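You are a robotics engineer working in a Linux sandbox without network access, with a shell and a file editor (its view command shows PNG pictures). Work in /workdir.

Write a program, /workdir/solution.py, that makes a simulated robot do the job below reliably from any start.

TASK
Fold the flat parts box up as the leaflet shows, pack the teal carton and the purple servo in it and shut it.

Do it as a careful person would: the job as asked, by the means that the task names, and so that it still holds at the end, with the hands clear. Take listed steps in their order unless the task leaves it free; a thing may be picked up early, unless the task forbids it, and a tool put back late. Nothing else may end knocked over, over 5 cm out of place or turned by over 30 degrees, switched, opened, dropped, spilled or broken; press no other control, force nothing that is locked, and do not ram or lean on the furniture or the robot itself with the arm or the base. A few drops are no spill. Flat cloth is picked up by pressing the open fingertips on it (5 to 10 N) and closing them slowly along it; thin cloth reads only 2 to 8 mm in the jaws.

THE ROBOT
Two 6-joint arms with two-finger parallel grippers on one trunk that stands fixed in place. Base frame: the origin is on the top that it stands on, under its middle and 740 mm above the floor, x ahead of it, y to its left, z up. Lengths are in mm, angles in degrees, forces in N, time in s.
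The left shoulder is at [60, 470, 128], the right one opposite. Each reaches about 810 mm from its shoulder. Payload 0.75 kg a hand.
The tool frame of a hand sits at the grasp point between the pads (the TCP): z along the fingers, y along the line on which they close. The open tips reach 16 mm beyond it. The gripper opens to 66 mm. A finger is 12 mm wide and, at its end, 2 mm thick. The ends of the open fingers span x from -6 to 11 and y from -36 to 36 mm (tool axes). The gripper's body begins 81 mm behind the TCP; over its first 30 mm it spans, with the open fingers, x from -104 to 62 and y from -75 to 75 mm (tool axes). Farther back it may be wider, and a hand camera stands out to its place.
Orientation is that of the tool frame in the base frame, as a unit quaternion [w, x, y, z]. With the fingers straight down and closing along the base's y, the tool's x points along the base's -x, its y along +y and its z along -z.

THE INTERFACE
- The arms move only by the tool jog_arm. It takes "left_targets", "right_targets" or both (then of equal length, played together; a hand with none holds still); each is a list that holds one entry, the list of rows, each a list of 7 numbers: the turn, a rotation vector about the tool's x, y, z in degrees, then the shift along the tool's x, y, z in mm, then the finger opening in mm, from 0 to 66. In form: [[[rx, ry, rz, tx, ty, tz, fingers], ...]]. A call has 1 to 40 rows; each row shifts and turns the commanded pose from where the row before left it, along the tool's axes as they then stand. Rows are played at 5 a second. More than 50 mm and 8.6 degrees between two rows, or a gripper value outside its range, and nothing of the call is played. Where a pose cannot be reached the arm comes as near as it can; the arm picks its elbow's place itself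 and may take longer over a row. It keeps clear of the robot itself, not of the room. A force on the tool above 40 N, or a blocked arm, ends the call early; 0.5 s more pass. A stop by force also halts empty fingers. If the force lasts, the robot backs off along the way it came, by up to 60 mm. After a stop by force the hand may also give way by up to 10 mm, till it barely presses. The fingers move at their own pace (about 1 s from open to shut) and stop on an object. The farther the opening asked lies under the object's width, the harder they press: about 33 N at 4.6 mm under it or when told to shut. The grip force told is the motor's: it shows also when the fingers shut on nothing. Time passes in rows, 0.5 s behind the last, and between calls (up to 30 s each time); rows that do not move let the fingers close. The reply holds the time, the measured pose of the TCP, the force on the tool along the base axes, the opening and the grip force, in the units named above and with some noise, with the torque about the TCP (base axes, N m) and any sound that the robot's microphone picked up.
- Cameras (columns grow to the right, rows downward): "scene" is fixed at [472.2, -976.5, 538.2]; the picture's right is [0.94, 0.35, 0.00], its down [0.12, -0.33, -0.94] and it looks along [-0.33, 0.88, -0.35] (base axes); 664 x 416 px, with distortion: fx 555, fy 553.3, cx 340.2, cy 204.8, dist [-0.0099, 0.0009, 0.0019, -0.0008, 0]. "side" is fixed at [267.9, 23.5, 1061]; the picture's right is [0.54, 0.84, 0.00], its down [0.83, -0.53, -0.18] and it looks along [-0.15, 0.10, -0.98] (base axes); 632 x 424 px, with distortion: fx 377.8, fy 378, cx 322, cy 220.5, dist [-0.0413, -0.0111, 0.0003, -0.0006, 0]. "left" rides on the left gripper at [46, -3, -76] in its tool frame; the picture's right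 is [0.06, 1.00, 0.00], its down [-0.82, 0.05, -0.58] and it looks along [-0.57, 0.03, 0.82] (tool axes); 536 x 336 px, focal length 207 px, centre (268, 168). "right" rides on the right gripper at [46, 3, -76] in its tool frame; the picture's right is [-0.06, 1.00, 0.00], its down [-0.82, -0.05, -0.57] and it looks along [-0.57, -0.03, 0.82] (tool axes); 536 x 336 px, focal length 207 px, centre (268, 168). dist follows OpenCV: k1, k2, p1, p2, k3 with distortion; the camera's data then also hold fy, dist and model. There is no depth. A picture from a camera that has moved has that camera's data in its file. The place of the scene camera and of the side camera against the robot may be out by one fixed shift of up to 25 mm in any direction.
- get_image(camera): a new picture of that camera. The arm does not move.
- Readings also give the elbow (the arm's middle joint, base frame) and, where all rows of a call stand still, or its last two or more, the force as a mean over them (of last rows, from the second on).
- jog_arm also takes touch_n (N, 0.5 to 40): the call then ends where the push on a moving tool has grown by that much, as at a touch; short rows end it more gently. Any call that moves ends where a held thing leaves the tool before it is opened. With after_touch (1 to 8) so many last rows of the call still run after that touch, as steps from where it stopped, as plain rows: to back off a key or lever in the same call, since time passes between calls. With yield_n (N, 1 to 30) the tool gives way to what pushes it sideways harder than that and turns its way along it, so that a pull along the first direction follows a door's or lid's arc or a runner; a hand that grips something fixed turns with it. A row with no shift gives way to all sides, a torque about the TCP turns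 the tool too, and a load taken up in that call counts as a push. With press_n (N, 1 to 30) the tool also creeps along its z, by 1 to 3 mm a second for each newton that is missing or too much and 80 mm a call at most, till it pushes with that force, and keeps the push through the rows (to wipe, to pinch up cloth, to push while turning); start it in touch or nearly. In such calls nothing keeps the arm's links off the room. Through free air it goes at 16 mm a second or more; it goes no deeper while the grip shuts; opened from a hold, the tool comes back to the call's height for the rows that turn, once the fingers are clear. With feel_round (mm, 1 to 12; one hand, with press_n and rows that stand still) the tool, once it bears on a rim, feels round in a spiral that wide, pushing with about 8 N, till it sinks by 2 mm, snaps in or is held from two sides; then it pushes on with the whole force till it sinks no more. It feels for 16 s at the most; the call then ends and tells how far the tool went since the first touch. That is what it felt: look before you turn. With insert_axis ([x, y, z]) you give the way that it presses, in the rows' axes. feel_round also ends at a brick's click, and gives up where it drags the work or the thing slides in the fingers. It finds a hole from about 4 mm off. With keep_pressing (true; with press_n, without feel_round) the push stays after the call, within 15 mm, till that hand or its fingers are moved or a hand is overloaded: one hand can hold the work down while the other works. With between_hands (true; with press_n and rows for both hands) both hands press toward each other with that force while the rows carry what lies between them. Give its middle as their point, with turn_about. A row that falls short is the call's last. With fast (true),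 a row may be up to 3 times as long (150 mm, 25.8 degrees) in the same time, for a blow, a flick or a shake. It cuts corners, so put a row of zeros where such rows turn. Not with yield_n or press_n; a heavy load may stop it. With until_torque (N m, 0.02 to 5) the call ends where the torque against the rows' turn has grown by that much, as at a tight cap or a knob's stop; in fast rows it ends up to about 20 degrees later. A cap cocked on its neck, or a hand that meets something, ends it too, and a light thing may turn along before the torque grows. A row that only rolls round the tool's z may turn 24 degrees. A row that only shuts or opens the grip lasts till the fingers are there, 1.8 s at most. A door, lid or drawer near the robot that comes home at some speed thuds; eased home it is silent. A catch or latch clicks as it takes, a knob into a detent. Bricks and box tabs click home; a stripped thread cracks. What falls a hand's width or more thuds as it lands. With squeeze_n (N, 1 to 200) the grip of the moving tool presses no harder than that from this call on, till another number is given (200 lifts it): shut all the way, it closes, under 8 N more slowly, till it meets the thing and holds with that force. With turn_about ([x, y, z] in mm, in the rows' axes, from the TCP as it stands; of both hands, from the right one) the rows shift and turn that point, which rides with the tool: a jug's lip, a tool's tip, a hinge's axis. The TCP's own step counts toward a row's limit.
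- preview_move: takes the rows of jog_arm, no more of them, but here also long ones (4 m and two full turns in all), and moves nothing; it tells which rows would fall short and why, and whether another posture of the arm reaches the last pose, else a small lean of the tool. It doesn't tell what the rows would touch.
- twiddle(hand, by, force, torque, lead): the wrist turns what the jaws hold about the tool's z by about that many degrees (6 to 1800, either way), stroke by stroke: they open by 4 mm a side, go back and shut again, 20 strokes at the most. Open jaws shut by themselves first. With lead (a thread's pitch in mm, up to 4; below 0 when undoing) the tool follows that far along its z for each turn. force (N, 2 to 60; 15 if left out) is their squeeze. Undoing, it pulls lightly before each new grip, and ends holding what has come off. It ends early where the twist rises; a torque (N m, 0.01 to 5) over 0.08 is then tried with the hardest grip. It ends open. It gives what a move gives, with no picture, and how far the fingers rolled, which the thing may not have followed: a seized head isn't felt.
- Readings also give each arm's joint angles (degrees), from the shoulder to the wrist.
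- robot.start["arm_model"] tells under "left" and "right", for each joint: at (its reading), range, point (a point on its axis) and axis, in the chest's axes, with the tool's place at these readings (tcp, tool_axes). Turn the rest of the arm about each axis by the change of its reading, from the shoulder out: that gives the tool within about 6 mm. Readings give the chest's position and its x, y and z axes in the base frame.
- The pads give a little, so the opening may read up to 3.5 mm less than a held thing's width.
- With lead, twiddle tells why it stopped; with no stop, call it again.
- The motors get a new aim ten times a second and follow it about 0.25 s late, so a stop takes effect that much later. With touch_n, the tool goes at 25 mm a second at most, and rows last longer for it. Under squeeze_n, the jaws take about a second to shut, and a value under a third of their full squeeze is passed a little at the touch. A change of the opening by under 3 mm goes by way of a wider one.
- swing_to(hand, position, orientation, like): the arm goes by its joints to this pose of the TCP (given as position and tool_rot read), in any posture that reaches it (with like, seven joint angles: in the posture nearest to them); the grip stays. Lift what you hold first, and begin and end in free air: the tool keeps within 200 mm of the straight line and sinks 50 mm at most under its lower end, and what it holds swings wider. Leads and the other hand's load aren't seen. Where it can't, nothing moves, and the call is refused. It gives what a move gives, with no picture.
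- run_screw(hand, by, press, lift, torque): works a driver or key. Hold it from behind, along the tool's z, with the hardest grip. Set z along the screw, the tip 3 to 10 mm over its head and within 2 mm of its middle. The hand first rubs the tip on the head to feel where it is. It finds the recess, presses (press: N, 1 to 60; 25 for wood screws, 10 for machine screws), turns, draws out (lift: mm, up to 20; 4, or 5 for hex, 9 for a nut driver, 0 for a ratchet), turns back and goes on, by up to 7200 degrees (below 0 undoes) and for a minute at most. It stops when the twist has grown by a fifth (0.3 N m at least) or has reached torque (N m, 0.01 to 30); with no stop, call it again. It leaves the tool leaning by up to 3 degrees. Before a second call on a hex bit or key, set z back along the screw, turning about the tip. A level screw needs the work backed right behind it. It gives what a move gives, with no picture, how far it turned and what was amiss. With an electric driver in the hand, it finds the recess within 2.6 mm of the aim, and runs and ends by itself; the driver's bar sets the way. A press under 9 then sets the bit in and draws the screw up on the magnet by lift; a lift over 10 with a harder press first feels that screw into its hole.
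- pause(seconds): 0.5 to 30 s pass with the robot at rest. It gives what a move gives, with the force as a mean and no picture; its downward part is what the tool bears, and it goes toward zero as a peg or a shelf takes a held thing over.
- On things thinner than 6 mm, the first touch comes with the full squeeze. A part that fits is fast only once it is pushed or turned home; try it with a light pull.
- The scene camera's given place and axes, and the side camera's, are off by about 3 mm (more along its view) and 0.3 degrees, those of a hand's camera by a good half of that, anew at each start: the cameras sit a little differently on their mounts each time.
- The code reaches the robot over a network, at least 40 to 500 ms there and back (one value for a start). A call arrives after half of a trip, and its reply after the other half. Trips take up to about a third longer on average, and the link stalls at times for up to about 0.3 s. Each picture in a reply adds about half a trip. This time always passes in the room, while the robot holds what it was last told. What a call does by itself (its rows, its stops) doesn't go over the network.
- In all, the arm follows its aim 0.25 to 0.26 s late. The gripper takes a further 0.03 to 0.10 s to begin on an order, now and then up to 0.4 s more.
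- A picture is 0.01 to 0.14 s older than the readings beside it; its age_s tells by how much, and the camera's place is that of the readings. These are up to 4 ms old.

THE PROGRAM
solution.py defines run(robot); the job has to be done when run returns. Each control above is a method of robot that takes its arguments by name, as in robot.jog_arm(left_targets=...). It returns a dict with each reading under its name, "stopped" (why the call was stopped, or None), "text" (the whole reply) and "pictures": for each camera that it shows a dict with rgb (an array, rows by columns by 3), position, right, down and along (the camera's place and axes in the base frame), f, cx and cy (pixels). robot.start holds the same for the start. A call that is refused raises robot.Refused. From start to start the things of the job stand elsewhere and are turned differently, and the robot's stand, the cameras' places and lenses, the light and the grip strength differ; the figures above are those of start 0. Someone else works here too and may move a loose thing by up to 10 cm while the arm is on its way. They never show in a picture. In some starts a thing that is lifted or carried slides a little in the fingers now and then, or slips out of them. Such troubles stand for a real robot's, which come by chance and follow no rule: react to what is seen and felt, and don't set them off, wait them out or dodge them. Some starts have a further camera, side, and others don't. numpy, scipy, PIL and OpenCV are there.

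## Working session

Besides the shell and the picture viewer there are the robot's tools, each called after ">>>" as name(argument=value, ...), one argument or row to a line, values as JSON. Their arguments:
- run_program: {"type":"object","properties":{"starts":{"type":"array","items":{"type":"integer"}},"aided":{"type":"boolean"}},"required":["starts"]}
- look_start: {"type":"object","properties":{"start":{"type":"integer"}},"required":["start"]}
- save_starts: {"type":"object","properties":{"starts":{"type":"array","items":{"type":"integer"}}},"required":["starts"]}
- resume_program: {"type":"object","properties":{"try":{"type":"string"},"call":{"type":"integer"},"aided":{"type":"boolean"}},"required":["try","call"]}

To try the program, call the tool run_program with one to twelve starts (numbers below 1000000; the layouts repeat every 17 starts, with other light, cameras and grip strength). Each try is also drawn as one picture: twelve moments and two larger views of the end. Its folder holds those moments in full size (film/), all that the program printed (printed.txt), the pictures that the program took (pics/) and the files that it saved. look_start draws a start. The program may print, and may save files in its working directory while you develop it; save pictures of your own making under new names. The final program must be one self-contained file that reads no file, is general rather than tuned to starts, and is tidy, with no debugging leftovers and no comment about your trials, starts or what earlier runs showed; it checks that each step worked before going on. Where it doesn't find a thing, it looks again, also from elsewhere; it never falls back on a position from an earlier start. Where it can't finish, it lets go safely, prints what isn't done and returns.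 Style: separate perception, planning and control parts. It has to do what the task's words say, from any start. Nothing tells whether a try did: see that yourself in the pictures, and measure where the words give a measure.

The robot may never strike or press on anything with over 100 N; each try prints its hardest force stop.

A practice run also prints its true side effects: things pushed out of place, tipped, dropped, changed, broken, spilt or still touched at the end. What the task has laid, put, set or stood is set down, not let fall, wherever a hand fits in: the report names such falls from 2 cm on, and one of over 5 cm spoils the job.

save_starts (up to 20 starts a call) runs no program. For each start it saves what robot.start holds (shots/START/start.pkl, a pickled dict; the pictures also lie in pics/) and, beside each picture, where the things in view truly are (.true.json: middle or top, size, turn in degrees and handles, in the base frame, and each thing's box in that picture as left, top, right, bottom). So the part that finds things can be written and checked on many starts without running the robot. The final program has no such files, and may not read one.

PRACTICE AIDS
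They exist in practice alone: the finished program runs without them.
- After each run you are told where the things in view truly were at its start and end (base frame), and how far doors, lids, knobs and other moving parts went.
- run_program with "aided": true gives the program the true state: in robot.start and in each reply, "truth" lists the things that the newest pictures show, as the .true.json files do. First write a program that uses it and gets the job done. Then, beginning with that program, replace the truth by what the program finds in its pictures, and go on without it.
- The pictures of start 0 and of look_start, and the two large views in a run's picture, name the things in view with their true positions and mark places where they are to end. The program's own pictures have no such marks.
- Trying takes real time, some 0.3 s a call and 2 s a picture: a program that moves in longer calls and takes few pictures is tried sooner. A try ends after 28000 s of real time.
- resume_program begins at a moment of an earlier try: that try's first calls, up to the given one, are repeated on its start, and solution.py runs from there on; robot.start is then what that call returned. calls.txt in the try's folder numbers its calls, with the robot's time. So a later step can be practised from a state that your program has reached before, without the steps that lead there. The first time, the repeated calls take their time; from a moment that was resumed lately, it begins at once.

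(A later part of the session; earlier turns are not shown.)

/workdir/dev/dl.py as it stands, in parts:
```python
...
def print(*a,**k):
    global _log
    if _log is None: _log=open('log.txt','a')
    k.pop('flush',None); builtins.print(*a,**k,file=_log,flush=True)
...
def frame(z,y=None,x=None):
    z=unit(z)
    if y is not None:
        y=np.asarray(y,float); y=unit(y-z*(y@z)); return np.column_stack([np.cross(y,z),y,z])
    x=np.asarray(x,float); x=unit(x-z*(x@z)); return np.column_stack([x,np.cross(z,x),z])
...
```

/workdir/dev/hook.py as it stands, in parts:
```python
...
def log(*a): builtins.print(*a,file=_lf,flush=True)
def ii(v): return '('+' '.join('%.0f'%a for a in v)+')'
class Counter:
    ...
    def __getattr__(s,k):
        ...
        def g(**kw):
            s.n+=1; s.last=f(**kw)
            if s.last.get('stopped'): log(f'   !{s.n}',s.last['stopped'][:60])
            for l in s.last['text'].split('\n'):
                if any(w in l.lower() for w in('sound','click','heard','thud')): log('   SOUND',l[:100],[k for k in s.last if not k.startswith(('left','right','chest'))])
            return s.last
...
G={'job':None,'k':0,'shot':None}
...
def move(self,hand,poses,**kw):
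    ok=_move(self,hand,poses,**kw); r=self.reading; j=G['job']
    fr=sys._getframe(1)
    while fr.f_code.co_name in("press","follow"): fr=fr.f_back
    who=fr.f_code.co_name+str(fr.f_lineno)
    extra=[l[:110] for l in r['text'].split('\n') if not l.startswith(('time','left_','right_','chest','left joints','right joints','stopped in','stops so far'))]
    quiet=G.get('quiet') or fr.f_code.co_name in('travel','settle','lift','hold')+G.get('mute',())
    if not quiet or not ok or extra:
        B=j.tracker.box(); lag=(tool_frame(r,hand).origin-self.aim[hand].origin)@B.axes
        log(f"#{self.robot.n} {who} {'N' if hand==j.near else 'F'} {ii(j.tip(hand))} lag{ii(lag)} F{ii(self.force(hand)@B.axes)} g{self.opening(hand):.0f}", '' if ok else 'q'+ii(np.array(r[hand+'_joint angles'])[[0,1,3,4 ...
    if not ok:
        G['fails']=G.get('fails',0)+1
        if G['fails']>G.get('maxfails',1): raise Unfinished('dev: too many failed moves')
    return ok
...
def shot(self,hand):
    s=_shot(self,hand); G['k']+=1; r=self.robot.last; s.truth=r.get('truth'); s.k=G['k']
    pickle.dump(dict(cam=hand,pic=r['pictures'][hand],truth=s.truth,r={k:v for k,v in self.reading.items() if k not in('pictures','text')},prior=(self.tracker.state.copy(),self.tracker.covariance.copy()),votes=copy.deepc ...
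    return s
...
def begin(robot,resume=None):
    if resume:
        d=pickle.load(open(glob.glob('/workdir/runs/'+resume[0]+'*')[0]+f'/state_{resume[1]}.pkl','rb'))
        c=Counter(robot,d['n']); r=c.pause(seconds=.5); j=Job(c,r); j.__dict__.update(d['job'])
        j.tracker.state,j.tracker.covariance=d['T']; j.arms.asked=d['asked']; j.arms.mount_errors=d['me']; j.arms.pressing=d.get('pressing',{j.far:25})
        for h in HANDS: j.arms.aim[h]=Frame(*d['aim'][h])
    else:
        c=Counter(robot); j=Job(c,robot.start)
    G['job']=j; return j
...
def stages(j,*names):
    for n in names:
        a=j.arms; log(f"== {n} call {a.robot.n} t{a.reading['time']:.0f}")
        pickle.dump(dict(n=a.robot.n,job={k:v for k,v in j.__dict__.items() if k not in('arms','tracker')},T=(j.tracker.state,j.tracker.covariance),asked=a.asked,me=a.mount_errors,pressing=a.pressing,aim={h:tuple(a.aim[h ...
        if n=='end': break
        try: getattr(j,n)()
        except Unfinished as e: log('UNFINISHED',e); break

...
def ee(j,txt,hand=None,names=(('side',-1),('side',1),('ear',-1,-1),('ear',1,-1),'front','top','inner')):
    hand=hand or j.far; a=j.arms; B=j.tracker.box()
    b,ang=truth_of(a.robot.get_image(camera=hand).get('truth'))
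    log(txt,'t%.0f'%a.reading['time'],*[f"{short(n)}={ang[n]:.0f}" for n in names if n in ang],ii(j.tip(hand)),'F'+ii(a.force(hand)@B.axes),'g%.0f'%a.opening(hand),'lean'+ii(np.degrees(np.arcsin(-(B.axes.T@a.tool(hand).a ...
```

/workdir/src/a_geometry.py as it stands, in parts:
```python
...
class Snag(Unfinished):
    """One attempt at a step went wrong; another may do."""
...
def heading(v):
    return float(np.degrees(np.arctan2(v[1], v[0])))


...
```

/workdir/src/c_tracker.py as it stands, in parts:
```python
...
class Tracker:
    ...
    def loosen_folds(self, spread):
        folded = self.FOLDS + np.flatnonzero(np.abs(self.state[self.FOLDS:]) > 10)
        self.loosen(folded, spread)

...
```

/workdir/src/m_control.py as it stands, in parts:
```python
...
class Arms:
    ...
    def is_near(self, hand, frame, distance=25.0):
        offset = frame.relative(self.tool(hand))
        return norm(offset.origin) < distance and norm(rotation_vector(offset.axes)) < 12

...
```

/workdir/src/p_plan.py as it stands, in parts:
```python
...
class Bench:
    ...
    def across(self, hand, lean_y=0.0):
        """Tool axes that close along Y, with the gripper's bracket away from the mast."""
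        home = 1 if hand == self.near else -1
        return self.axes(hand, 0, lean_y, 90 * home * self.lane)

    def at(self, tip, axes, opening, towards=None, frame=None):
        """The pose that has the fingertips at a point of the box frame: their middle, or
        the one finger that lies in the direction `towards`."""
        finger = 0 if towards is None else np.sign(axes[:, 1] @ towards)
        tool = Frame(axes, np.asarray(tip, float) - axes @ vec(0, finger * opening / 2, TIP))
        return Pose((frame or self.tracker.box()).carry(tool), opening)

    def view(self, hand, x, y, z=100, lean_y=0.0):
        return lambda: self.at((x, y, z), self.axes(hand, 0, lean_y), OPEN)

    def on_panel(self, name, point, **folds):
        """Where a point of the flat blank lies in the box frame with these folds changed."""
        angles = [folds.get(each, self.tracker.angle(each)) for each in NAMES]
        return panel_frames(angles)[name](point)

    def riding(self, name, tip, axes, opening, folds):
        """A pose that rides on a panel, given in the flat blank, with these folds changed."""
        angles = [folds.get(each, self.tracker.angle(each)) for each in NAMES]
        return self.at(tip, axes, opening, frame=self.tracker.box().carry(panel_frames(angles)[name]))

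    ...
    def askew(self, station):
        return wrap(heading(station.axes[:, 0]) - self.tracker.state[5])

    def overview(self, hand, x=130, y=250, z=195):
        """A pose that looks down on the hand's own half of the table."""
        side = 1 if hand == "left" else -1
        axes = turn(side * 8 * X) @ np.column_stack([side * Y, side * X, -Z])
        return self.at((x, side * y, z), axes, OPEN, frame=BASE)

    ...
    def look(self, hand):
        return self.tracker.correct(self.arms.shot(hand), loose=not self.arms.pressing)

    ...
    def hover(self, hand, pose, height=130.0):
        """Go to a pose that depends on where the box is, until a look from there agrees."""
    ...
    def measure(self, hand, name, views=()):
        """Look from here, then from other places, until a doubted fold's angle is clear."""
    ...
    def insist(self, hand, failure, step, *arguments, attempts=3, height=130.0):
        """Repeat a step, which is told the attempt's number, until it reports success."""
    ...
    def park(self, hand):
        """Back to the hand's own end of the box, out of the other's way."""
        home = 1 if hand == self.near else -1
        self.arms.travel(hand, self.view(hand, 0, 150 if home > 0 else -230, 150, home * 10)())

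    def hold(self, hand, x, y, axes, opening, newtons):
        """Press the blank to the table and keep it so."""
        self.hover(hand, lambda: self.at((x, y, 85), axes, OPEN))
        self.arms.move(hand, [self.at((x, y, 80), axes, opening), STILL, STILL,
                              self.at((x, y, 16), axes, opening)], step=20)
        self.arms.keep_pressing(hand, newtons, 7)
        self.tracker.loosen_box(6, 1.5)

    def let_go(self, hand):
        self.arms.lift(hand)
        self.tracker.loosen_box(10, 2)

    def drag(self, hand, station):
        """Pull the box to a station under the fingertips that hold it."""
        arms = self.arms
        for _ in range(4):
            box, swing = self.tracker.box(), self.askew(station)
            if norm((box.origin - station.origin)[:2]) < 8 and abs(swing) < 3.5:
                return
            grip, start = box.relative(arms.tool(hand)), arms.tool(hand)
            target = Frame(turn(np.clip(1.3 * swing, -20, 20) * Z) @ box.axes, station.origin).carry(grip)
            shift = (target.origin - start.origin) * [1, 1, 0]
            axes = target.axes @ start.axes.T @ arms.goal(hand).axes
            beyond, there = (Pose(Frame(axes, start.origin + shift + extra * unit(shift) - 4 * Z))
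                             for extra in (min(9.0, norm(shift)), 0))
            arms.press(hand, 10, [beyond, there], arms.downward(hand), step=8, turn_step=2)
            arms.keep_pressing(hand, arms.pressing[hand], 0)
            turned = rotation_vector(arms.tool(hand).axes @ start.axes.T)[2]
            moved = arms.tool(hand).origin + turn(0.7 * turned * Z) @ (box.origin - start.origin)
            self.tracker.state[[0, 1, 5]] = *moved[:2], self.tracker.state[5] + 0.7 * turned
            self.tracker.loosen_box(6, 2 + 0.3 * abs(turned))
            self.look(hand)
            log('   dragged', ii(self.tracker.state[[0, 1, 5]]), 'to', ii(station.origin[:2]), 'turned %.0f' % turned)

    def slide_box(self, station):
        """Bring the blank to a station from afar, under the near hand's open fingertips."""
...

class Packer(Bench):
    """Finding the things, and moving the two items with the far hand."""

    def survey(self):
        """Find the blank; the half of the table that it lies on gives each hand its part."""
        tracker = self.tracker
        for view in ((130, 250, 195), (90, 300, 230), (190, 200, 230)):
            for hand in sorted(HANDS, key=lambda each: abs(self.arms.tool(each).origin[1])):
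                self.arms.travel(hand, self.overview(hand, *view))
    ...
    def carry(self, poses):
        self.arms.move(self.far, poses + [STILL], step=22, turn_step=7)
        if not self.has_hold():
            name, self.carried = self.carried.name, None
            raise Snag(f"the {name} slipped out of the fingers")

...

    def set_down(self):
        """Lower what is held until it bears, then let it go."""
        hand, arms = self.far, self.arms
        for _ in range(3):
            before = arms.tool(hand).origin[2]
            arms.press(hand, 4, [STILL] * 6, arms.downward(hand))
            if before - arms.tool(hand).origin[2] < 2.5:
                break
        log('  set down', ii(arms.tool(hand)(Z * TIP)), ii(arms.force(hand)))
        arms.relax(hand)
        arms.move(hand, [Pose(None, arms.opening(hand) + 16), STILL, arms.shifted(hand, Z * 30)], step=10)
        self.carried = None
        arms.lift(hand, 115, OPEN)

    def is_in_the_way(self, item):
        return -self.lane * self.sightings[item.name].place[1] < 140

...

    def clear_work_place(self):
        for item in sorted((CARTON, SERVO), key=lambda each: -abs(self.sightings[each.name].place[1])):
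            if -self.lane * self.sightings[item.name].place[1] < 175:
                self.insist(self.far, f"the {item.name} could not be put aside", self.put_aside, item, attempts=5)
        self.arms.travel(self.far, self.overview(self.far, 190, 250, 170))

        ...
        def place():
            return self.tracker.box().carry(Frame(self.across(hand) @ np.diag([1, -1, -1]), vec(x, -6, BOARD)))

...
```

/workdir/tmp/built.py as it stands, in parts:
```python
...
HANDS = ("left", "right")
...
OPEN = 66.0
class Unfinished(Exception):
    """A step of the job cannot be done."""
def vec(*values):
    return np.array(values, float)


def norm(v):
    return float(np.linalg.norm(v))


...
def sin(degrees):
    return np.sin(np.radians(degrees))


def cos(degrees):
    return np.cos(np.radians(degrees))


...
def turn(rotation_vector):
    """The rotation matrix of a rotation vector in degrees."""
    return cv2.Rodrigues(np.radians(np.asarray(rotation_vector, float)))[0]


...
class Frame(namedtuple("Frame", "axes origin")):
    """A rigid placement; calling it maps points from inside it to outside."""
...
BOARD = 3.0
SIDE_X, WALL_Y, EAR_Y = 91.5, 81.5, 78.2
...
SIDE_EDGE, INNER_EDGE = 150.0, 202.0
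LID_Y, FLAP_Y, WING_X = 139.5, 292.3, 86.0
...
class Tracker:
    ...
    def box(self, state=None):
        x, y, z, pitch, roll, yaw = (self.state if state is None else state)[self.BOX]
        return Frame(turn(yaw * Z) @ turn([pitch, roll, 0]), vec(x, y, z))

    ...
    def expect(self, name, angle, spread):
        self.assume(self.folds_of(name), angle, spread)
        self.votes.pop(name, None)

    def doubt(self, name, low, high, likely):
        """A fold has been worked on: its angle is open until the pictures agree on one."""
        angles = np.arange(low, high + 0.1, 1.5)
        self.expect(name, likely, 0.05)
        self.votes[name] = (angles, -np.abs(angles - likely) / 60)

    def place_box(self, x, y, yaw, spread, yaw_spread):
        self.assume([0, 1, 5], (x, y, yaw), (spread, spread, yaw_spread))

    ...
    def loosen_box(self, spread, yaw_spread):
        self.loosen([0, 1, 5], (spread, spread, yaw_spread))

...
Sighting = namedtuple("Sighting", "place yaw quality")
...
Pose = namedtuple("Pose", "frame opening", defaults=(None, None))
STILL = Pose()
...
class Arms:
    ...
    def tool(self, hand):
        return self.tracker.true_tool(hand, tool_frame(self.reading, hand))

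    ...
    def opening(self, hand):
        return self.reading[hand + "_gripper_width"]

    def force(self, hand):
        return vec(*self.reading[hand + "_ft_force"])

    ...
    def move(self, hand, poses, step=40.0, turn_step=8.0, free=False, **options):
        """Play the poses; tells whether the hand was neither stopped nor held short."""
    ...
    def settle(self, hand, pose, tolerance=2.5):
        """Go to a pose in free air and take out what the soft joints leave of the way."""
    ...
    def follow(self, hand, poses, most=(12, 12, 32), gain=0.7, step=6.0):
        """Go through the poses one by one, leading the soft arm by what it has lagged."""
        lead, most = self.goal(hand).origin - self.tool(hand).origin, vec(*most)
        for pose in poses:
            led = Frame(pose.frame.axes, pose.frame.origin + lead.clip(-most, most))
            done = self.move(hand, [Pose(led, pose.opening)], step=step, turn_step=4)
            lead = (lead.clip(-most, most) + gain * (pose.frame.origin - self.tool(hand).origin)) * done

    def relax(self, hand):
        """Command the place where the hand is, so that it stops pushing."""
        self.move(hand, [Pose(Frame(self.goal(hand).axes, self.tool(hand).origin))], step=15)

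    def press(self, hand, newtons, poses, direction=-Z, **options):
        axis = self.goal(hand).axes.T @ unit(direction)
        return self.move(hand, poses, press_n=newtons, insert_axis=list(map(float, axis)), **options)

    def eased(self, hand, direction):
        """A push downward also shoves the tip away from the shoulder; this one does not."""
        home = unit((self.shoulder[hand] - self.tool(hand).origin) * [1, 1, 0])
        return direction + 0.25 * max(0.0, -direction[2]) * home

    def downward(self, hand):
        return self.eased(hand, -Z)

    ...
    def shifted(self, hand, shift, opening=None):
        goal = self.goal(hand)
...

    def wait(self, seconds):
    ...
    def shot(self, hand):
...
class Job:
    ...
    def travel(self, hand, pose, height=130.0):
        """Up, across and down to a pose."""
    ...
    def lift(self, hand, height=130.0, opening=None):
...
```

```bash
cd /workdir; python3 - <<'E'
p='/workdir/src/p_plan.py'; s=open(p).read()
i=s.index('    def set_down(self):'); j=s.index('    def is_in_the_way')
blk=s[i:j]; s=s[:i]+s[j:]
s=s.replace('    def drag(self, hand, station):',blk+'    def drag(self, hand, station):')
k=s.index('class Packer(Bench):')
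open(p,'w').write(s[:k].rstrip()+'\n')
open('/workdir/src/q_pack.py','w').write('\n\n'+s[k:].replace('class Packer(','class Packing('))
E
cat > src/r_fold.py <<'E'


class Folding(Bench):
    """Sides, ears and front wall: the steps that make a tray of the blank. Creases spring
    back, so each is bent well past its place."""

    def hold_front(self):
        """Bring the blank to the work place and hold its floor down with the far hand."""
        if self.far in self.arms.pressing:
            self.arms.lift(self.near)
            self.let_go(self.far)
            self.arms.travel(self.far, self.view(self.far, 0, -200, 130, -14)())
        self.slide_box(self.station(145, 188))
        self.park(self.near)
        self.hold(self.far, 4, -68, self.axes(self.far, 0, -28), opening=46, newtons=25)

    def hold_has_slipped(self):
        return (self.far not in self.arms.pressing or norm(self.tip(self.far)[:2] - (4, -68)) > 20
                or abs(self.askew(self.station(0, 0))) > 9)

    def pick_up_edge(self, beside, inward):
        """Give a flat panel a first bend: a fingertip on the table bears against its edge
        and rises slowly, so that the pad takes it along. Tells how high it got."""
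        hand, arms, bearing = self.near, self.arms, 18
        inward = self.tracker.box().axes @ inward
        arms.settle(hand, beside)
        arms.press(hand, 4, [STILL] * 8)
        table, away = arms.tool(hand).origin[2], arms.shifted(hand, Z * 30 - inward * 2)
        arms.move(hand, [arms.shifted(hand, Z * 2), arms.shifted(hand, inward * (bearing + 14) + Z * 2), STILL], step=4)
        reached, lag = 0.0, bearing
        for _ in range(24):
            push = np.clip(0.7 + 0.4 * (bearing - lag), 0.7, 2.5)
            arms.move(hand, [arms.shifted(hand, inward * push + Z * 3)], step=2)
            lag = (arms.goal(hand).origin - arms.tool(hand).origin) @ inward
            if lag < bearing / 4:
                break
            reached = arms.tool(hand).origin[2] - table
            if reached > 27:
                arms.wait(1)
                break
        arms.move(hand, [away, STILL], step=15, free=True)
        self.tracker.loosen_box(7, 2)
        return reached

    def swing(self, s, peak):
        """Push a side on round its crease. The pad sticks to the card, so each short step
        sets out from where the fingertip really is."""
        hand, arms = self.near, self.arms

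        def polar():
            x, _, z = self.tip(hand, s * X) - (s * SIDE_X, 0, BOARD / 2)
            return np.hypot(x, z), heading((s * x, z)) % 360

        def onward(angle):
            return self.tracker.box().axes @ (Z * cos(angle) - s * X * sin(angle))

        for _ in range(10):
            (radius, angle), push = polar(), norm(arms.force(hand))
            if angle > peak - 2 or push > 35:
                break
            step = min(radius * np.radians(peak - angle), np.interp(push, (18, 32), (8, 3)))
            lead = np.clip((arms.goal(hand).origin - arms.tool(hand).origin) @ onward(angle), 0, 22)
            goal = arms.tool(hand).origin + arms.eased(hand, onward(angle + 5)) * (lead + step)
            if not arms.move(hand, [Pose(Frame(arms.goal(hand).axes, goal))], step=5):
                break
        log('   swung', ii(polar()), ii(arms.force(hand)))

    def fold_side(self, s, attempt):
        hand, arms, tracker, name = self.near, self.arms, self.tracker, ("side", s)
        waiting = self.view(hand, s * 110, 50)

        def finger(x, z, lean=7, opening=OPEN, lean_y=0):
            return self.at((s * x, -30, z), self.axes(hand, s * lean, lean_y), opening, s * X)

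        def on_side(angle, lean, opening):
            x, z = SIDE_X + 46 * cos(angle) + 1.5 * sin(angle), 1.5 + 46 * sin(angle)
            return finger(x, z, lean, opening, np.interp(angle, (70, 120), (0, 16)))

        def come_beside():
            if self.hold_has_slipped():
                self.hold_front()
            arms.travel(hand, waiting(), height=100)
            self.hover(hand, lambda: finger(SIDE_EDGE + 6, 30), height=100)

        come_beside()
        for _ in range(5):
            if tracker.angle(name) >= 6.5:
                break
            if self.hold_has_slipped():
                come_beside()
            reached = self.pick_up_edge(finger(SIDE_EDGE + 6, 7), -s * X)
            tracker.expect(name, max(0.0, 0.9 * reached - 15), 1.5)
            self.look(hand)
        arms.move(hand, [finger(SIDE_EDGE + 6, 1), finger(137, 3, 12), finger(130, 16, 16),
                         finger(123, 32, 20), finger(113, 44, 20)], step=4, turn_step=2)
        tracker.loosen_box(4, 1)
        tracker.doubt(name, -2, 100, 70)
        if self.measure(hand, name) < 20:
            arms.lift(hand, 100)
            return False
        arms.follow(hand, [on_side(78, 20, 56), on_side(98, 22, 42), on_side(122, 26, 26)], most=(8, 8, 12))
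        self.swing(s, min(162, 150 + 5 * attempt))
        self.dev(hand)
        arms.wait(12)
        arms.move(hand, [on_side(135, 24, 26), on_side(110, 24, 26), on_side(88, 20, 26),
                         finger(101, 75, 15, 26), finger(104, 100, 10, OPEN), STILL], step=15)
        tracker.loosen_box(3, 1)
        tracker.doubt(name, -2, 110, 90)
        for t in (-1, 1):
            tracker.expect(("ear", s, t), -25, 12)
        angle = self.measure(hand, name, [self.view(hand, s * 130, 50), self.view(hand, s * 20, 50)])
        for t in (-1, 1):
            tracker.doubt(("ear", s, t), -55, 5, np.interp(angle, (78, 88, 96), (0, -15, -45)))
        arms.travel(hand, waiting(), height=100)
        self.look(hand)
        return angle > 86.5 - attempt

    def fold_sides(self):
        self.insist(self.near, "the blank is not at the work place", lambda _: self.hold_front() or True)
        for s in (-1, 1):
            self.insist(self.near, "a side does not stand", self.fold_side, s, attempts=5)

    def fold_ear(self, s, t, attempt):
        """One fingertip swings the ear round. It works low, so that the side stays up."""
        hand, arms, tracker = self.near if t > 0 else self.far, self.arms, self.tracker
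        name, peak = ("ear", s, t), (152 if t > 0 else 158) + 5 * min(attempt, 2)

        def finger(angle, z=None):
            gap = 1.5 + 6 * abs(sin(angle)) + 4 * max(0, -cos(angle))
            x = 96 - 46 * sin(angle) + gap * cos(angle)
            y = EAR_Y + 46 * cos(angle) + gap * sin(angle)
            z = z or np.interp(angle, (-20, 0, 30, 60, 90, 120, 150), (16, 18, 22, 25, 25, 22, 18))
            lean_x = np.interp(angle, (0, 45, 90, 150), (12, 10, 0, -8))
            lean_y = np.interp(angle, (0, 40, 90, 130), (-4, 5, 5, 0)) if t > 0 else -22
            roll = s * t * np.interp(angle, (60, 120), (0, 25))
            return self.at((s * x, t * y, z), self.axes(hand, s * lean_x, lean_y, roll),
                           np.interp(angle, (10, 50), (OPEN, 36)), s * X)

        self.hover(hand, lambda: Pose(finger(tracker.angle(name) - 20, 85).frame, OPEN), height=90)
        start = tracker.angle(name) - 20
        arms.move(hand, [finger(start, 80), finger(start, None if t > 0 else 24), STILL], step=20)
        if t < 0:
            arms.settle(hand, finger(start), tolerance=4)
        if not arms.is_near(hand, finger(start).frame, 18):
            raise Snag("the finger does not get behind the ear")
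        arms.move(hand, [finger(a) for a in np.arange(start, peak, 10)] + [finger(peak)] + [STILL] * 10, step=10)
        self.dev(hand)
        arms.move(hand, [finger(a) for a in (130, 110, 90, 70)]
                  + [finger(70, 70), Pose(finger(70, 100).frame, OPEN), STILL], step=20)
        tracker.loosen_box(3, 1)
        tracker.expect(("side", s), tracker.angle(("side", s)) - 2, 4)
        tracker.doubt(name, -2, 120, 80)
        lean = min(0, 22 * t)
        return self.measure(hand, name, [self.view(hand, s * 40, t * 98, 100, lean),
                                         self.view(hand, s * 90, t * 60, 100, lean)]) > 76 - 3 * attempt

    def fold_back_ears(self):
        self.drag(self.far, self.station(160, 175))
        for s in (-1, 1):
            self.insist(self.near, "a back ear is not turned in", self.fold_ear, s, 1, attempts=4)

    def fold_front_ears(self):
        hand = self.near
        self.park(hand)
        self.let_go(self.far)
        self.arms.travel(self.far, self.view(self.far, 0, -150, 110, -14)())
        self.hold(hand, 0, 50, self.across(hand), opening=40, newtons=14)
        outer = int(self.lane)
        for s, station in ((outer, self.station(152, 180)), (-outer, self.station(182, 185, 10))):
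            self.drag(hand, station)
            self.insist(self.far, "a front ear is not turned in", self.fold_ear, s, -1, attempts=4)
        self.drag(hand, self.station(165, 185))

    def raise_front_wall(self, attempt):
        """Curl the inner wall's edge up by friction, get a fingertip under it and push."""
        hand, arms, tracker = self.far, self.arms, self.tracker

        def finger(y, z, lean=7):
            return self.at((0, y, z), self.across(hand, -lean), OPEN, -Y)

        def under_wall(front, curl):
            _, y, z = self.on_panel("inner", (0, 19 - INNER_EDGE, 0), front=front, top=curl / 2, inner=curl / 2)
            return finger(y, z, 24)

        if attempt:
            self.drag(self.near, self.station(165, 185))
        self.hover(hand, lambda: finger(-170, 90), height=100)
        for _ in range(4):
            self.hover(hand, lambda: finger(-INNER_EDGE - 7, 40), height=60)
            inward = tracker.box().axes @ Y
            if tracker.angle("front") > 10:
                break
            arms.settle(hand, finger(-INNER_EDGE - 7, 7))
            arms.press(hand, 4, [STILL] * 7)
            arms.press(hand, 2, [arms.shifted(hand, inward * 14), STILL], step=4)
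            start = arms.tool(hand).origin
            arms.press(hand, 3, [arms.shifted(hand, Z * 52), STILL], direction=inward, step=2)
            self.dev(hand)
            followed = (arms.tool(hand).origin - start) @ inward
            arms.move(hand, [finger(-INNER_EDGE - 12, 30), STILL], step=15, free=True)
            tracker.loosen_box(3, 1)
            tracker.doubt("top", 0, 40, 10)
            self.look(hand)
            log('   followed', round(followed))
            if followed < 36:
                break
        arms.settle(hand, finger(-INNER_EDGE - 8, 7, 20), tolerance=4)
        arms.press(hand, 3, [STILL] * 6 + [arms.shifted(hand, inward * 18)], step=4)
        arms.move(hand, [finger(12 - INNER_EDGE, 10, 24), under_wall(0, 35), under_wall(3, 52), under_wall(10, 64)],
                  step=4, turn_step=2)
        arms.move(hand, [under_wall(a, 66) for a in (20, 30, 40, 50, 60, 70, 79)] + [STILL] * 8, step=6)
        self.dev(hand)
        arms.move(hand, [under_wall(70, 50), finger(-150, 100, 20), finger(-160, 130, 20), STILL], step=20)
        tracker.loosen_box(4, 1)
        tracker.expect("top", 8, 5)
        tracker.doubt("front", -2, 95, 45)
        return self.measure(hand, "front", [self.view(hand, 0, -150, 140, -10)]) > 30

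    def fold_front(self):
        self.insist(self.far, "the front wall does not rise", self.raise_front_wall, attempts=4)

    def set_side(self, s, attempt):
        """Creases stick: a side that was pushed out stays up again once it is pushed back."""
        hand, arms = self.far, self.arms

        def finger(x, z, opening=50):
            return self.at((s * x, -35, z), self.axes(hand, s * 8, -20), opening, s * X)

        self.hover(hand, lambda: finger(120, 95, OPEN), height=95)
        arms.move(hand, [finger(120, 80), finger(120, 44)], step=20)
        arms.settle(hand, finger(118, 42), tolerance=4)
        arms.move(hand, [finger(81, 46), STILL, STILL, finger(116, 42), finger(120, 95, OPEN)], step=8)
        self.tracker.expect(("side", s), 89, 3)
        return True

    def advance(self):
        self.arms.travel(self.far, self.at((0, -215, 130), self.across(self.far, -20), OPEN))
        self.drag(self.near, self.station(160, 125))
        for s in (-1, 1):
            self.insist(self.far, "a side does not stand", self.set_side, s)

    def roll_inner_wall(self, attempt):
        """The inner finger rolls the wall over close to its top; the outer one comes down
        behind the front wall, and the two pinch the tabs home."""
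        hand, arms, tracker = self.far, self.arms, self.tracker

        def finger(y, z, lean, opening=56):
            return self.at((0, y, z), self.across(hand, -lean), opening, Y)

        def by_edge(back, up, opening):
            _, y, z = self.on_panel("inner", (0, -INNER_EDGE - 4, 0))
            return finger(y - back, z + up, 30, opening)

        def behind_wall(angle):
            return finger(-WALL_Y - 92 * cos(angle), 92 * sin(angle), 30, 16 if angle < 65 else 50)

        self.hover(hand, lambda: by_edge(10, 30, OPEN), height=135)
        if tracker.angle("top") < 45:
            arms.settle(hand, by_edge(18, 10, 16), tolerance=4)
            arms.follow(hand, [by_edge(16, -12, 16), by_edge(8, -26, 16)]
                        + [behind_wall(a) for a in np.linspace(min(tracker.angle("front") + 8, 70), 75, 3)])
        else:
            arms.settle(hand, finger(-92, 100, 25), tolerance=4)
        arms.follow(hand, [finger(-85, 88, 25), finger(-76, 84, 23), finger(-68, 78, 22),
                           finger(-61, 70, 20), finger(-57, 62, 18)])
        self.dev(hand)
        for y in (-54, -49, -45):
            for _ in range(3):
                if self.tip(hand, Y)[2] > 48:
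                    arms.follow(hand, [finger(y, self.tip(hand, Y)[2] - 14, 14, 58)], most=(8, 8, 32))
            self.dev(hand)
            if self.tip(hand, Y)[2] < 54:
                break
            arms.relax(hand)
            arms.follow(hand, [finger(y, 76, 14, 58), finger(y + 5, 74, 14, 58)])
        else:
            tracker.doubt("front", 30, 100, 70)
            tracker.doubt("top", 0, 95, 50)
            raise Snag("the inner wall does not go down")
        arms.follow(hand, [finger(-53, 38, 10, 48)])
        arms.follow(hand, [finger(-54, 28, 6, 36), finger(-60, 22, 3, 26)], most=(12, 12, 15))
        self.dev(hand)
        arms.relax(hand)
        arms.follow(hand, [finger(-68, 22, 2, 16), finger(-75, 22, 2, 9)._replace(opening=0)], most=(6, 6, 4))
        for _ in range(4):
            if arms.opening(hand) < 11:
                break
            arms.move(hand, [arms.shifted(hand, Z * 7), STILL, STILL], step=3)
        self.dev(hand)
        arms.move(hand, [arms.shifted(hand, -Z * 22), STILL, STILL], step=4)
        arms.relax(hand)
        arms.move(hand, [Pose(None, 40), STILL, STILL], step=3)
        arms.lift(hand, 120, OPEN)
        tracker.expect("front", 90, 1)
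        tracker.expect("top", 90, 1)
        tracker.covered = [("ear", s, -1) for s in (-1, 1)]
        tracker.loosen_box(6, 2)
        return self.seat_tabs()

    def seat_tabs(self):
        """Press on the wall's top until both tabs have clicked into the floor."""
        hand, arms = self.far, self.arms
        for x in (0, 22, -22):
            if arms.clicks >= 2:
                break
            self.hover(hand, self.view(hand, x, -75, 110, -8), height=110)
            arms.settle(hand, self.view(hand, x, -75, 70, -8)(), tolerance=4)
            for newtons in (6, 14, 20):
                if arms.clicks < 2:
                    arms.press(hand, newtons, [STILL] * 8, arms.downward(hand))
            self.dev(hand)
            arms.lift(hand, 130)
        if arms.clicks < 2:
            self.tracker.doubt("front", 30, 100, 85)
            self.tracker.doubt("top", 0, 95, 80)
        return arms.clicks >= 2

    def tuck_inner_wall(self):
        self.arms.clicks = 0
        self.insist(self.far, "the tabs of the inner wall are not home", self.roll_inner_wall)
E
cat > src/s_lid.py <<'E'


class Closing(Bench):
    """Back wall, wings, flap and lid."""

    def rock_tray(self, attempt):
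        """Rock the tray back by its front wall, so that the table creases the back wall."""
        hand, arms, tracker, station = self.near, self.arms, self.tracker, self.station(160, 25)

        def grip(z, opening, frame=None):
            return self.at((0, -78, z), self.across(hand), opening, frame=frame)

        def tipped(angle):
            axes = turn(-angle * X)
            return grip(26, 0, station.carry(Frame(axes, WALL_Y * Y - axes @ (WALL_Y * Y))))

        self.hover(hand, lambda: grip(115, OPEN), height=200 if attempt else 115)
        arms.settle(hand, grip(80, 36))
        arms.follow(hand, [grip(27, 36)], step=15)
        arms.move(hand, [Pose(None, 0), STILL])
        self.dev(hand)
        if not 4 < arms.opening(hand) < 16 or self.tip(hand)[2] > 45:
            arms.move(hand, [Pose(None, 36), STILL])
            raise Snag("the fingers missed the front wall")
        arms.follow(hand, [grip(28, 0, station)] * 2, step=15)
        tracker.place_box(*station.origin[:2], heading(station.axes[:, 0]), 6, 3)
        arms.move(hand, [tipped(a) for a in range(7, 85, 7)], step=20)
        self.dev(hand)
        arms.wait(4)
        arms.move(hand, [tipped(a) for a in range(70, 9, -10)], step=25)
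        arms.move(hand, [tipped(0), STILL], step=6)
        arms.move(hand, [Pose(None, 36), STILL])
        arms.lift(hand, 150, OPEN)
        tracker.loosen_box(8, 3)
        tracker.expect("lid", 3, 3)
        tracker.doubt("back", -2, 60, 28)
        self.hover(hand, lambda: self.at((0, 60, 190), self.across(hand), OPEN))
        tracker.expect("back", tracker.angle("back"), 3)
        return tracker.angle("back") > 14

    def tip_tray(self):
        self.arms.travel(self.far, self.overview(self.far, 200, 275, 180))
        self.let_go(self.near)
        self.insist(self.near, "the back wall does not rise", self.rock_tray)

    def hold_floor(self):
        self.hold(self.far, 0, -8, self.across(self.far, -10), opening=40, newtons=22)

    def on_flap(self, hand, back, lid, flap, opening=0, y=316, lean=None):
        """A grip on the flap's free edge. With `lean`, the hand leans so instead of along the flap."""
        flap = flap if lean is None else 90 - lean - back - lid
        return self.riding("flap", (0, y, 1.5), self.across(hand, 90), opening, {"back": back, "lid": lid, "flap": flap})

    def steer_lid(self, attempt):
        """Take the lid by its flap and steer it: first the lid's crease, then the back wall."""
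        hand, arms, tracker = self.near, self.arms, self.tracker

        def reach_for(y):
            slack = max(0.0, 65 - tracker.angle("back") - tracker.angle("lid"))
            return self.riding("flap", (0, y, 1.5), self.across(hand, 90 - slack), OPEN, {"flap": 0})

        self.hover(hand, lambda: reach_for(375), height=280 if attempt else 250)
        arms.settle(hand, reach_for(358), tolerance=5)
        arms.move(hand, [reach_for(316), Pose(None, 0), STILL], step=15)
        self.dev(hand)
        arms.move(hand, [self.on_flap(hand, *folds, 0) for folds in ((22, 45), (16, 75), (10, 98))] + [STILL] * 15, step=12)
        self.dev(hand)
        arms.move(hand, [self.on_flap(hand, *folds, 0, lean=-8) for folds in ((35, 62), (60, 40), (80, 28), (95, 20))]
                  + [STILL] * 20, step=12)
        self.dev(hand)
        arms.wait(6)
        arms.move(hand, [self.on_flap(hand, 70, 32, 0, lean=-8), self.on_flap(hand, 46, 44, 8), Pose(None, OPEN), STILL,
                         self.on_flap(hand, 46, 44, 0, OPEN, 375), STILL], step=15)
        tracker.expect("back", 44, 4)
        tracker.doubt("lid", -20, 75, 50)
        tracker.expect("flap", 0, 3)
        return self.measure(hand, "lid") > 30

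    def raise_back_wall(self):
        self.arms.travel(self.near, self.at((0, 270, 260), self.across(self.near, 15), OPEN), height=260)
        self.hold_floor()
        self.insist(self.near, "the lid does not rise", self.steer_lid, height=300)

    def twist_wing(self, s, attempt):
        hand, arms, name = self.near, self.arms, ("wing", s)
        start = self.tracker.angle(name)

        def grip(y, opening, angle=start, lead=0.0):
            axes = turn(-s * lead * Y) @ np.column_stack([-s * X, -s * Z, -Y])
            return self.riding(name, (s * 129, y, 1.5), axes, opening, {name: angle})

        self.hover(hand, lambda: grip(335, OPEN), height=280)
        arms.settle(hand, grip(300, 50), tolerance=4)
        arms.follow(hand, [grip(249, 50)], step=15)
        arms.move(hand, [Pose(None, 0), STILL])
        self.dev(hand)
        arms.move(hand, [grip(249, 0, a, a / 7) for a in range(16, 155, 15) if a > start], step=12)
        self.dev(hand)
        arms.wait(10 + 10 * attempt)
        arms.move(hand, [grip(249, 0, a) for a in (135, 120, 105, 94)]
                  + [Pose(None, 26), STILL, grip(330, 26, 94), grip(345, OPEN, 94), STILL], step=15)
        self.tracker.doubt(name, 0, 110, 87)
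        self.tracker.expect("lid", self.tracker.angle("lid"), 4)
        return self.measure(hand, name) > 82 - 2 * attempt

    def at_hinge(self, back, lid, gap=0.0, up=0.0):
        """The upper finger on the lid near its hinge, the lower one ready behind the back wall."""
        tip = self.on_panel("lid", (0, LID_Y + 27, 0), back=back, lid=lid) + (0, gap, up)
        return self.at(tip, self.across(self.near, np.interp(lid, (53, 90), (51, 22))), 36, -Y)

    def behind_hinge(self, gap, up):
        return self.at_hinge(self.tracker.angle("back"), self.tracker.angle("lid"), gap, up)

    def fold_wings(self):
        for s in (-1, 1):
            self.insist(self.near, "a wing of the lid is not folded", self.twist_wing, s, height=300)
        self.arms.travel(self.near, self.behind_hinge(70, 130)._replace(opening=OPEN), height=290)

    def facing_lid(self):
        """A pose from which the far hand sees the raised lid from the front."""
        return self.at((0, -150, 130), self.axes(self.far, 0, -55), OPEN)

    def back_up_hinge(self):
        hand, arms = self.near, self.arms
        self.tracker.loosen_folds(2)
        self.hover(self.far, self.facing_lid)
        arms.move(hand, [self.behind_hinge(60, 130), self.behind_hinge(50, 50), self.behind_hinge(25, 2)], step=15)
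        arms.follow(hand, [self.behind_hinge(8, 0), self.behind_hinge(0, 0)], most=(6, 6, 8))
        self.dev(hand)

    def twist_flap(self, attempt):
        hand, arms, tracker = self.far, self.arms, self.tracker
        self.hover(hand, lambda: self.at((0, -40, 230), self.across(hand, -45), OPEN), height=200)
        back, lid, start = (tracker.angle(name) for name in ("back", "lid", "flap"))
        lean = -max(38, back + lid + start - 90)

        def reach_for(y, short):
            pose = self.riding("flap", (0, y, 1.5), self.across(hand, back + lid + start + lean), OPEN, {})
            return Pose(Frame(pose.frame.axes, pose.frame(-short * Z)))

        arms.move(hand, [reach_for(322, 70), STILL], step=20)
        arms.follow(hand, [reach_for(322, 35), reach_for(316, 0)], step=12)
        self.dev(hand)
        arms.move(hand, [self.on_flap(hand, back, lid, 0, lean=lean), STILL], step=5)
        self.dev(hand)
        arms.move(hand, [self.on_flap(hand, back, lid, a) for a in (50, 65, 80, 95, 110) if a > start], step=10)
        self.dev(hand)
        arms.wait(6)
        arms.move(hand, [self.on_flap(hand, back, lid, a) for a in (95, 80, 62)]
                  + [Pose(None, 46), STILL, self.on_flap(hand, back, lid, 62, 46, 375)], step=12)
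        tracker.loosen_box(10, 3)
        tracker.loosen_folds(2)
        tracker.doubt("flap", -5, 100, 58)
        arms.travel(hand, self.facing_lid(), height=200)
        return self.measure(hand, "flap") > 42

    def bend_flap(self):
        self.back_up_hinge()
        self.insist(self.far, "the lid's flap is not folded", self.twist_flap, height=260)

    def front_finger(self, y, z, opening=36):
        return self.at((0, y, z), self.axes(self.far, 0, -55), opening)

    def lower_lid(self):
        """The far hand stops the tray; the near one rights the back wall and tips the lid."""
        hand, arms, tracker = self.near, self.arms, self.tracker
        arms.move(self.far, [self.front_finger(-135, 90)], step=20)
        arms.settle(self.far, self.front_finger(-105, 46), tolerance=4)
        arms.follow(self.far, [self.front_finger(-83, 46)])
        for back in (55, 70, 82, 90):
            arms.follow(hand, [self.at_hinge(back, 53)], most=(6, 8, 8))
        self.dev(hand)
        for lid in (60, 66):
            arms.follow(hand, [self.at_hinge(90, lid)], most=(6, 8, 10))
        self.dev(hand)
        tracker.covered += [("ear", s, 1) for s in (-1, 1)]
        tracker.expect("back", 88, 3)
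        tracker.expect("lid", 63, 4)

    def flap_edge(self):
        return self.on_panel("flap", (0, 341, 0))

    def push_flap_in(self, attempt):
        """Bend the flap on until its edge slips behind the front wall."""
        hand, arms, tracker = self.far, self.arms, self.tracker
        arms.move(hand, [self.front_finger(-125, max(50, self.tip(hand)[2])),
                         self.front_finger(-130, 100, OPEN), STILL], step=10)
        tracker.loosen_box(5, 1.5)
        self.look(hand)
        _, y, z = self.on_panel("flap", (0, FLAP_Y + 30, 0))
        log('flap at', ii((y, z)), 'edge', ii(self.flap_edge()))
        arms.settle(hand, self.front_finger(y - 12, z + 6), tolerance=4)
        for point in ((y + 4, z - 2), (-72, max(z - 4, 86)), (-63, 86), (-64, 74), (-67, 66)):
            arms.follow(hand, [self.front_finger(*point)], step=4)
            self.dev(hand)
        arms.relax(hand)
        arms.move(hand, [self.front_finger(-100, 80), self.front_finger(-130, 100, OPEN), STILL], step=8)
        tracker.expect("lid", 79, 4)
        tracker.doubt("flap", 40, 115, 90)
        self.measure(hand, "flap")
        log('edge', ii(self.flap_edge()))
        return self.flap_edge()[1] > -80

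    def tuck_flap(self):
        self.insist(self.far, "the flap is not tucked in", self.push_flap_in)

    def press_lid(self, attempt):
        hand, arms = self.far, self.arms
        axes = self.axes(hand, 0, -25)
        arms.move(hand, [self.front_finger(-110, 125)], step=20)
        arms.settle(hand, self.at((0, -58, 120), axes, 36), tolerance=4)
        for z in (90, 78, 68, 63 - 2 * attempt):
            arms.follow(hand, [self.at((0, -58, z), axes, 36)], step=5)
            self.dev(hand)
        arms.wait(3)
        arms.lift(hand, 110)
        self.tracker.expect("flap", 90, 3)
        self.tracker.doubt("lid", 55, 97, 89)
        arms.move(hand, [self.front_finger(-130, 100, OPEN), STILL], step=20)
        return self.tracker.angle("back") + self.measure(hand, "lid") > 175

    def shut_lid(self):
        self.insist(self.far, "the lid is not shut", self.press_lid)
        arms = self.arms
        arms.move(self.near, [arms.shifted(self.near, self.tracker.box().axes @ vec(0, 25, 30))], step=5)
        arms.lift(self.near, 170)
        self.dev(self.near)
E
cat > src/t_job.py <<'E'


class Job(Packing, Folding, Closing):
    def steps(self):
        return [("find the box and the two items", self.survey),
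                ("clear the work place", self.clear_work_place),
                ("fold the sides up", self.fold_sides),
                ("turn the back ears in", self.fold_back_ears),
                ("turn the front ears in", self.fold_front_ears),
                ("raise the front wall", self.fold_front),
                ("square the sides", self.advance),
                ("click the inner wall home", self.tuck_inner_wall),
                ("crease the back wall", self.tip_tray),
                ("raise the lid", self.raise_back_wall),
                ("fold the lid's wings", self.fold_wings),
                ("pack the carton and the servo", self.pack),
                ("fold the lid's flap", self.bend_flap),
                ("lower the lid", self.lower_lid),
                ("tuck the flap in", self.tuck_flap),
                ("shut the lid", self.shut_lid)]

    def withdraw(self):
        """Set down what is held, let go and get both hands clear."""
        if self.carried:
            self.set_down()
        for hand in HANDS:
            if self.arms.opening(hand) < 20 and hand not in self.arms.pressing:
                self.arms.move(hand, [Pose(None, 30), STILL])
            self.arms.lift(hand, max(170, self.arms.tool(hand).origin[2] + 40))


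def run(robot):
    job = Job(robot, robot.start)
    steps = job.steps()
    for number, (title, step) in enumerate(steps):
        try:
            step()
        except (Unfinished, robot.Refused) as trouble:
            job.withdraw()
            print(f"Stopped: {trouble}. Not done:", "; ".join(title for title, _ in steps[number:]))
            return
        print(f"{job.arms.reading['time']:4.0f} s  done: {title}")
E
cat >> dev/hook.py <<'E'

def true_item(shot,item):
    return [ii([*t['centre'],t['yaw'],t['tilt']]) for t in (shot.truth or []) if t['name']==item.name]
def dev(self,hand):
    fr=sys._getframe(1); n=fr.f_code.co_name
    names=('back','lid','flap',('wing',-1),('wing',1)) if n in vars(Closing) else (('side',-1),('side',1),('ear',-1,-1),('ear',1,-1),'front','top','inner') if n!='fold_ear' else (('side',fr.f_locals['s']),fr.f_locals['name'])
    ee(self,'  >'+n[:6]+str(fr.f_lineno),hand,names)
Job.dev=dev
ALL=['survey','clear_work_place','fold_sides','fold_back_ears','fold_front_ears','fold_front','advance','tuck_inner_wall','tip_tray','raise_back_wall','fold_wings','pack','bend_flap','lower_lid','tuck_flap','shut_lid']
def span(a='survey',b='shut_lid'): return ALL[ALL.index(a):ALL.index(b)+1]+['end']
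E
python3 - <<'E'
p='/workdir/dev/hook.py'; s=open(p).read()
s=s.replace("T=(j.tracker.state,j.tracker.covariance),","T=(j.tracker.state,j.tracker.covariance),cov=j.tracker.covered,")
s=s.replace("job={k:v for k,v in j.__dict__.items() if k not in('arms','tracker')}","job={k:({a:tuple(b) for a,b in v.items()} if k=='sightings' else v) for k,v in j.__dict__.items() if k not in('arms','tracker')}")
s=s.replace("j.__dict__.update(d['job'])","j.__dict__.update(d['job']); j.sightings={a:Sighting(*b) for a,b in j.sightings.items()}; j.tracker.covered=d.get('cov',[])")
s=s.replace("votes=copy.deepcopy(self.tracker.votes),","votes=copy.deepcopy(self.tracker.votes),cov=list(self.tracker.covered),")
s=s.replace("log('   SOUND',l[:100],[k for k in s.last if not k.startswith(('left','right','chest'))])","log('   SOUND',l[:100])")
s=s.replace('in("press","follow")','in("press","follow","travel","settle","carry")')
s=s.replace("        if G['fails']>G.get('maxfails',1): raise Unfinished('dev: too many failed moves')","        if G['fails']>G.get('maxfails',1): raise RuntimeError('dev: too many failed moves')")
open(p,'w').write(s)
E
cat > solution.py <<'E'
exec(open('/workdir/dev/hook.py').read())
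def run(robot):
    G['maxfails']=12; G['quiet']=1
    j=begin(robot)
    stages(j,*span('survey','clear_work_place'))
E
python3 -c "exec(open('/workdir/dev/lib.py').read())"; python3 -m pyflakes tmp/built.py 2>&1 | head
```

```text
python3.13: No module named pyflakes
```

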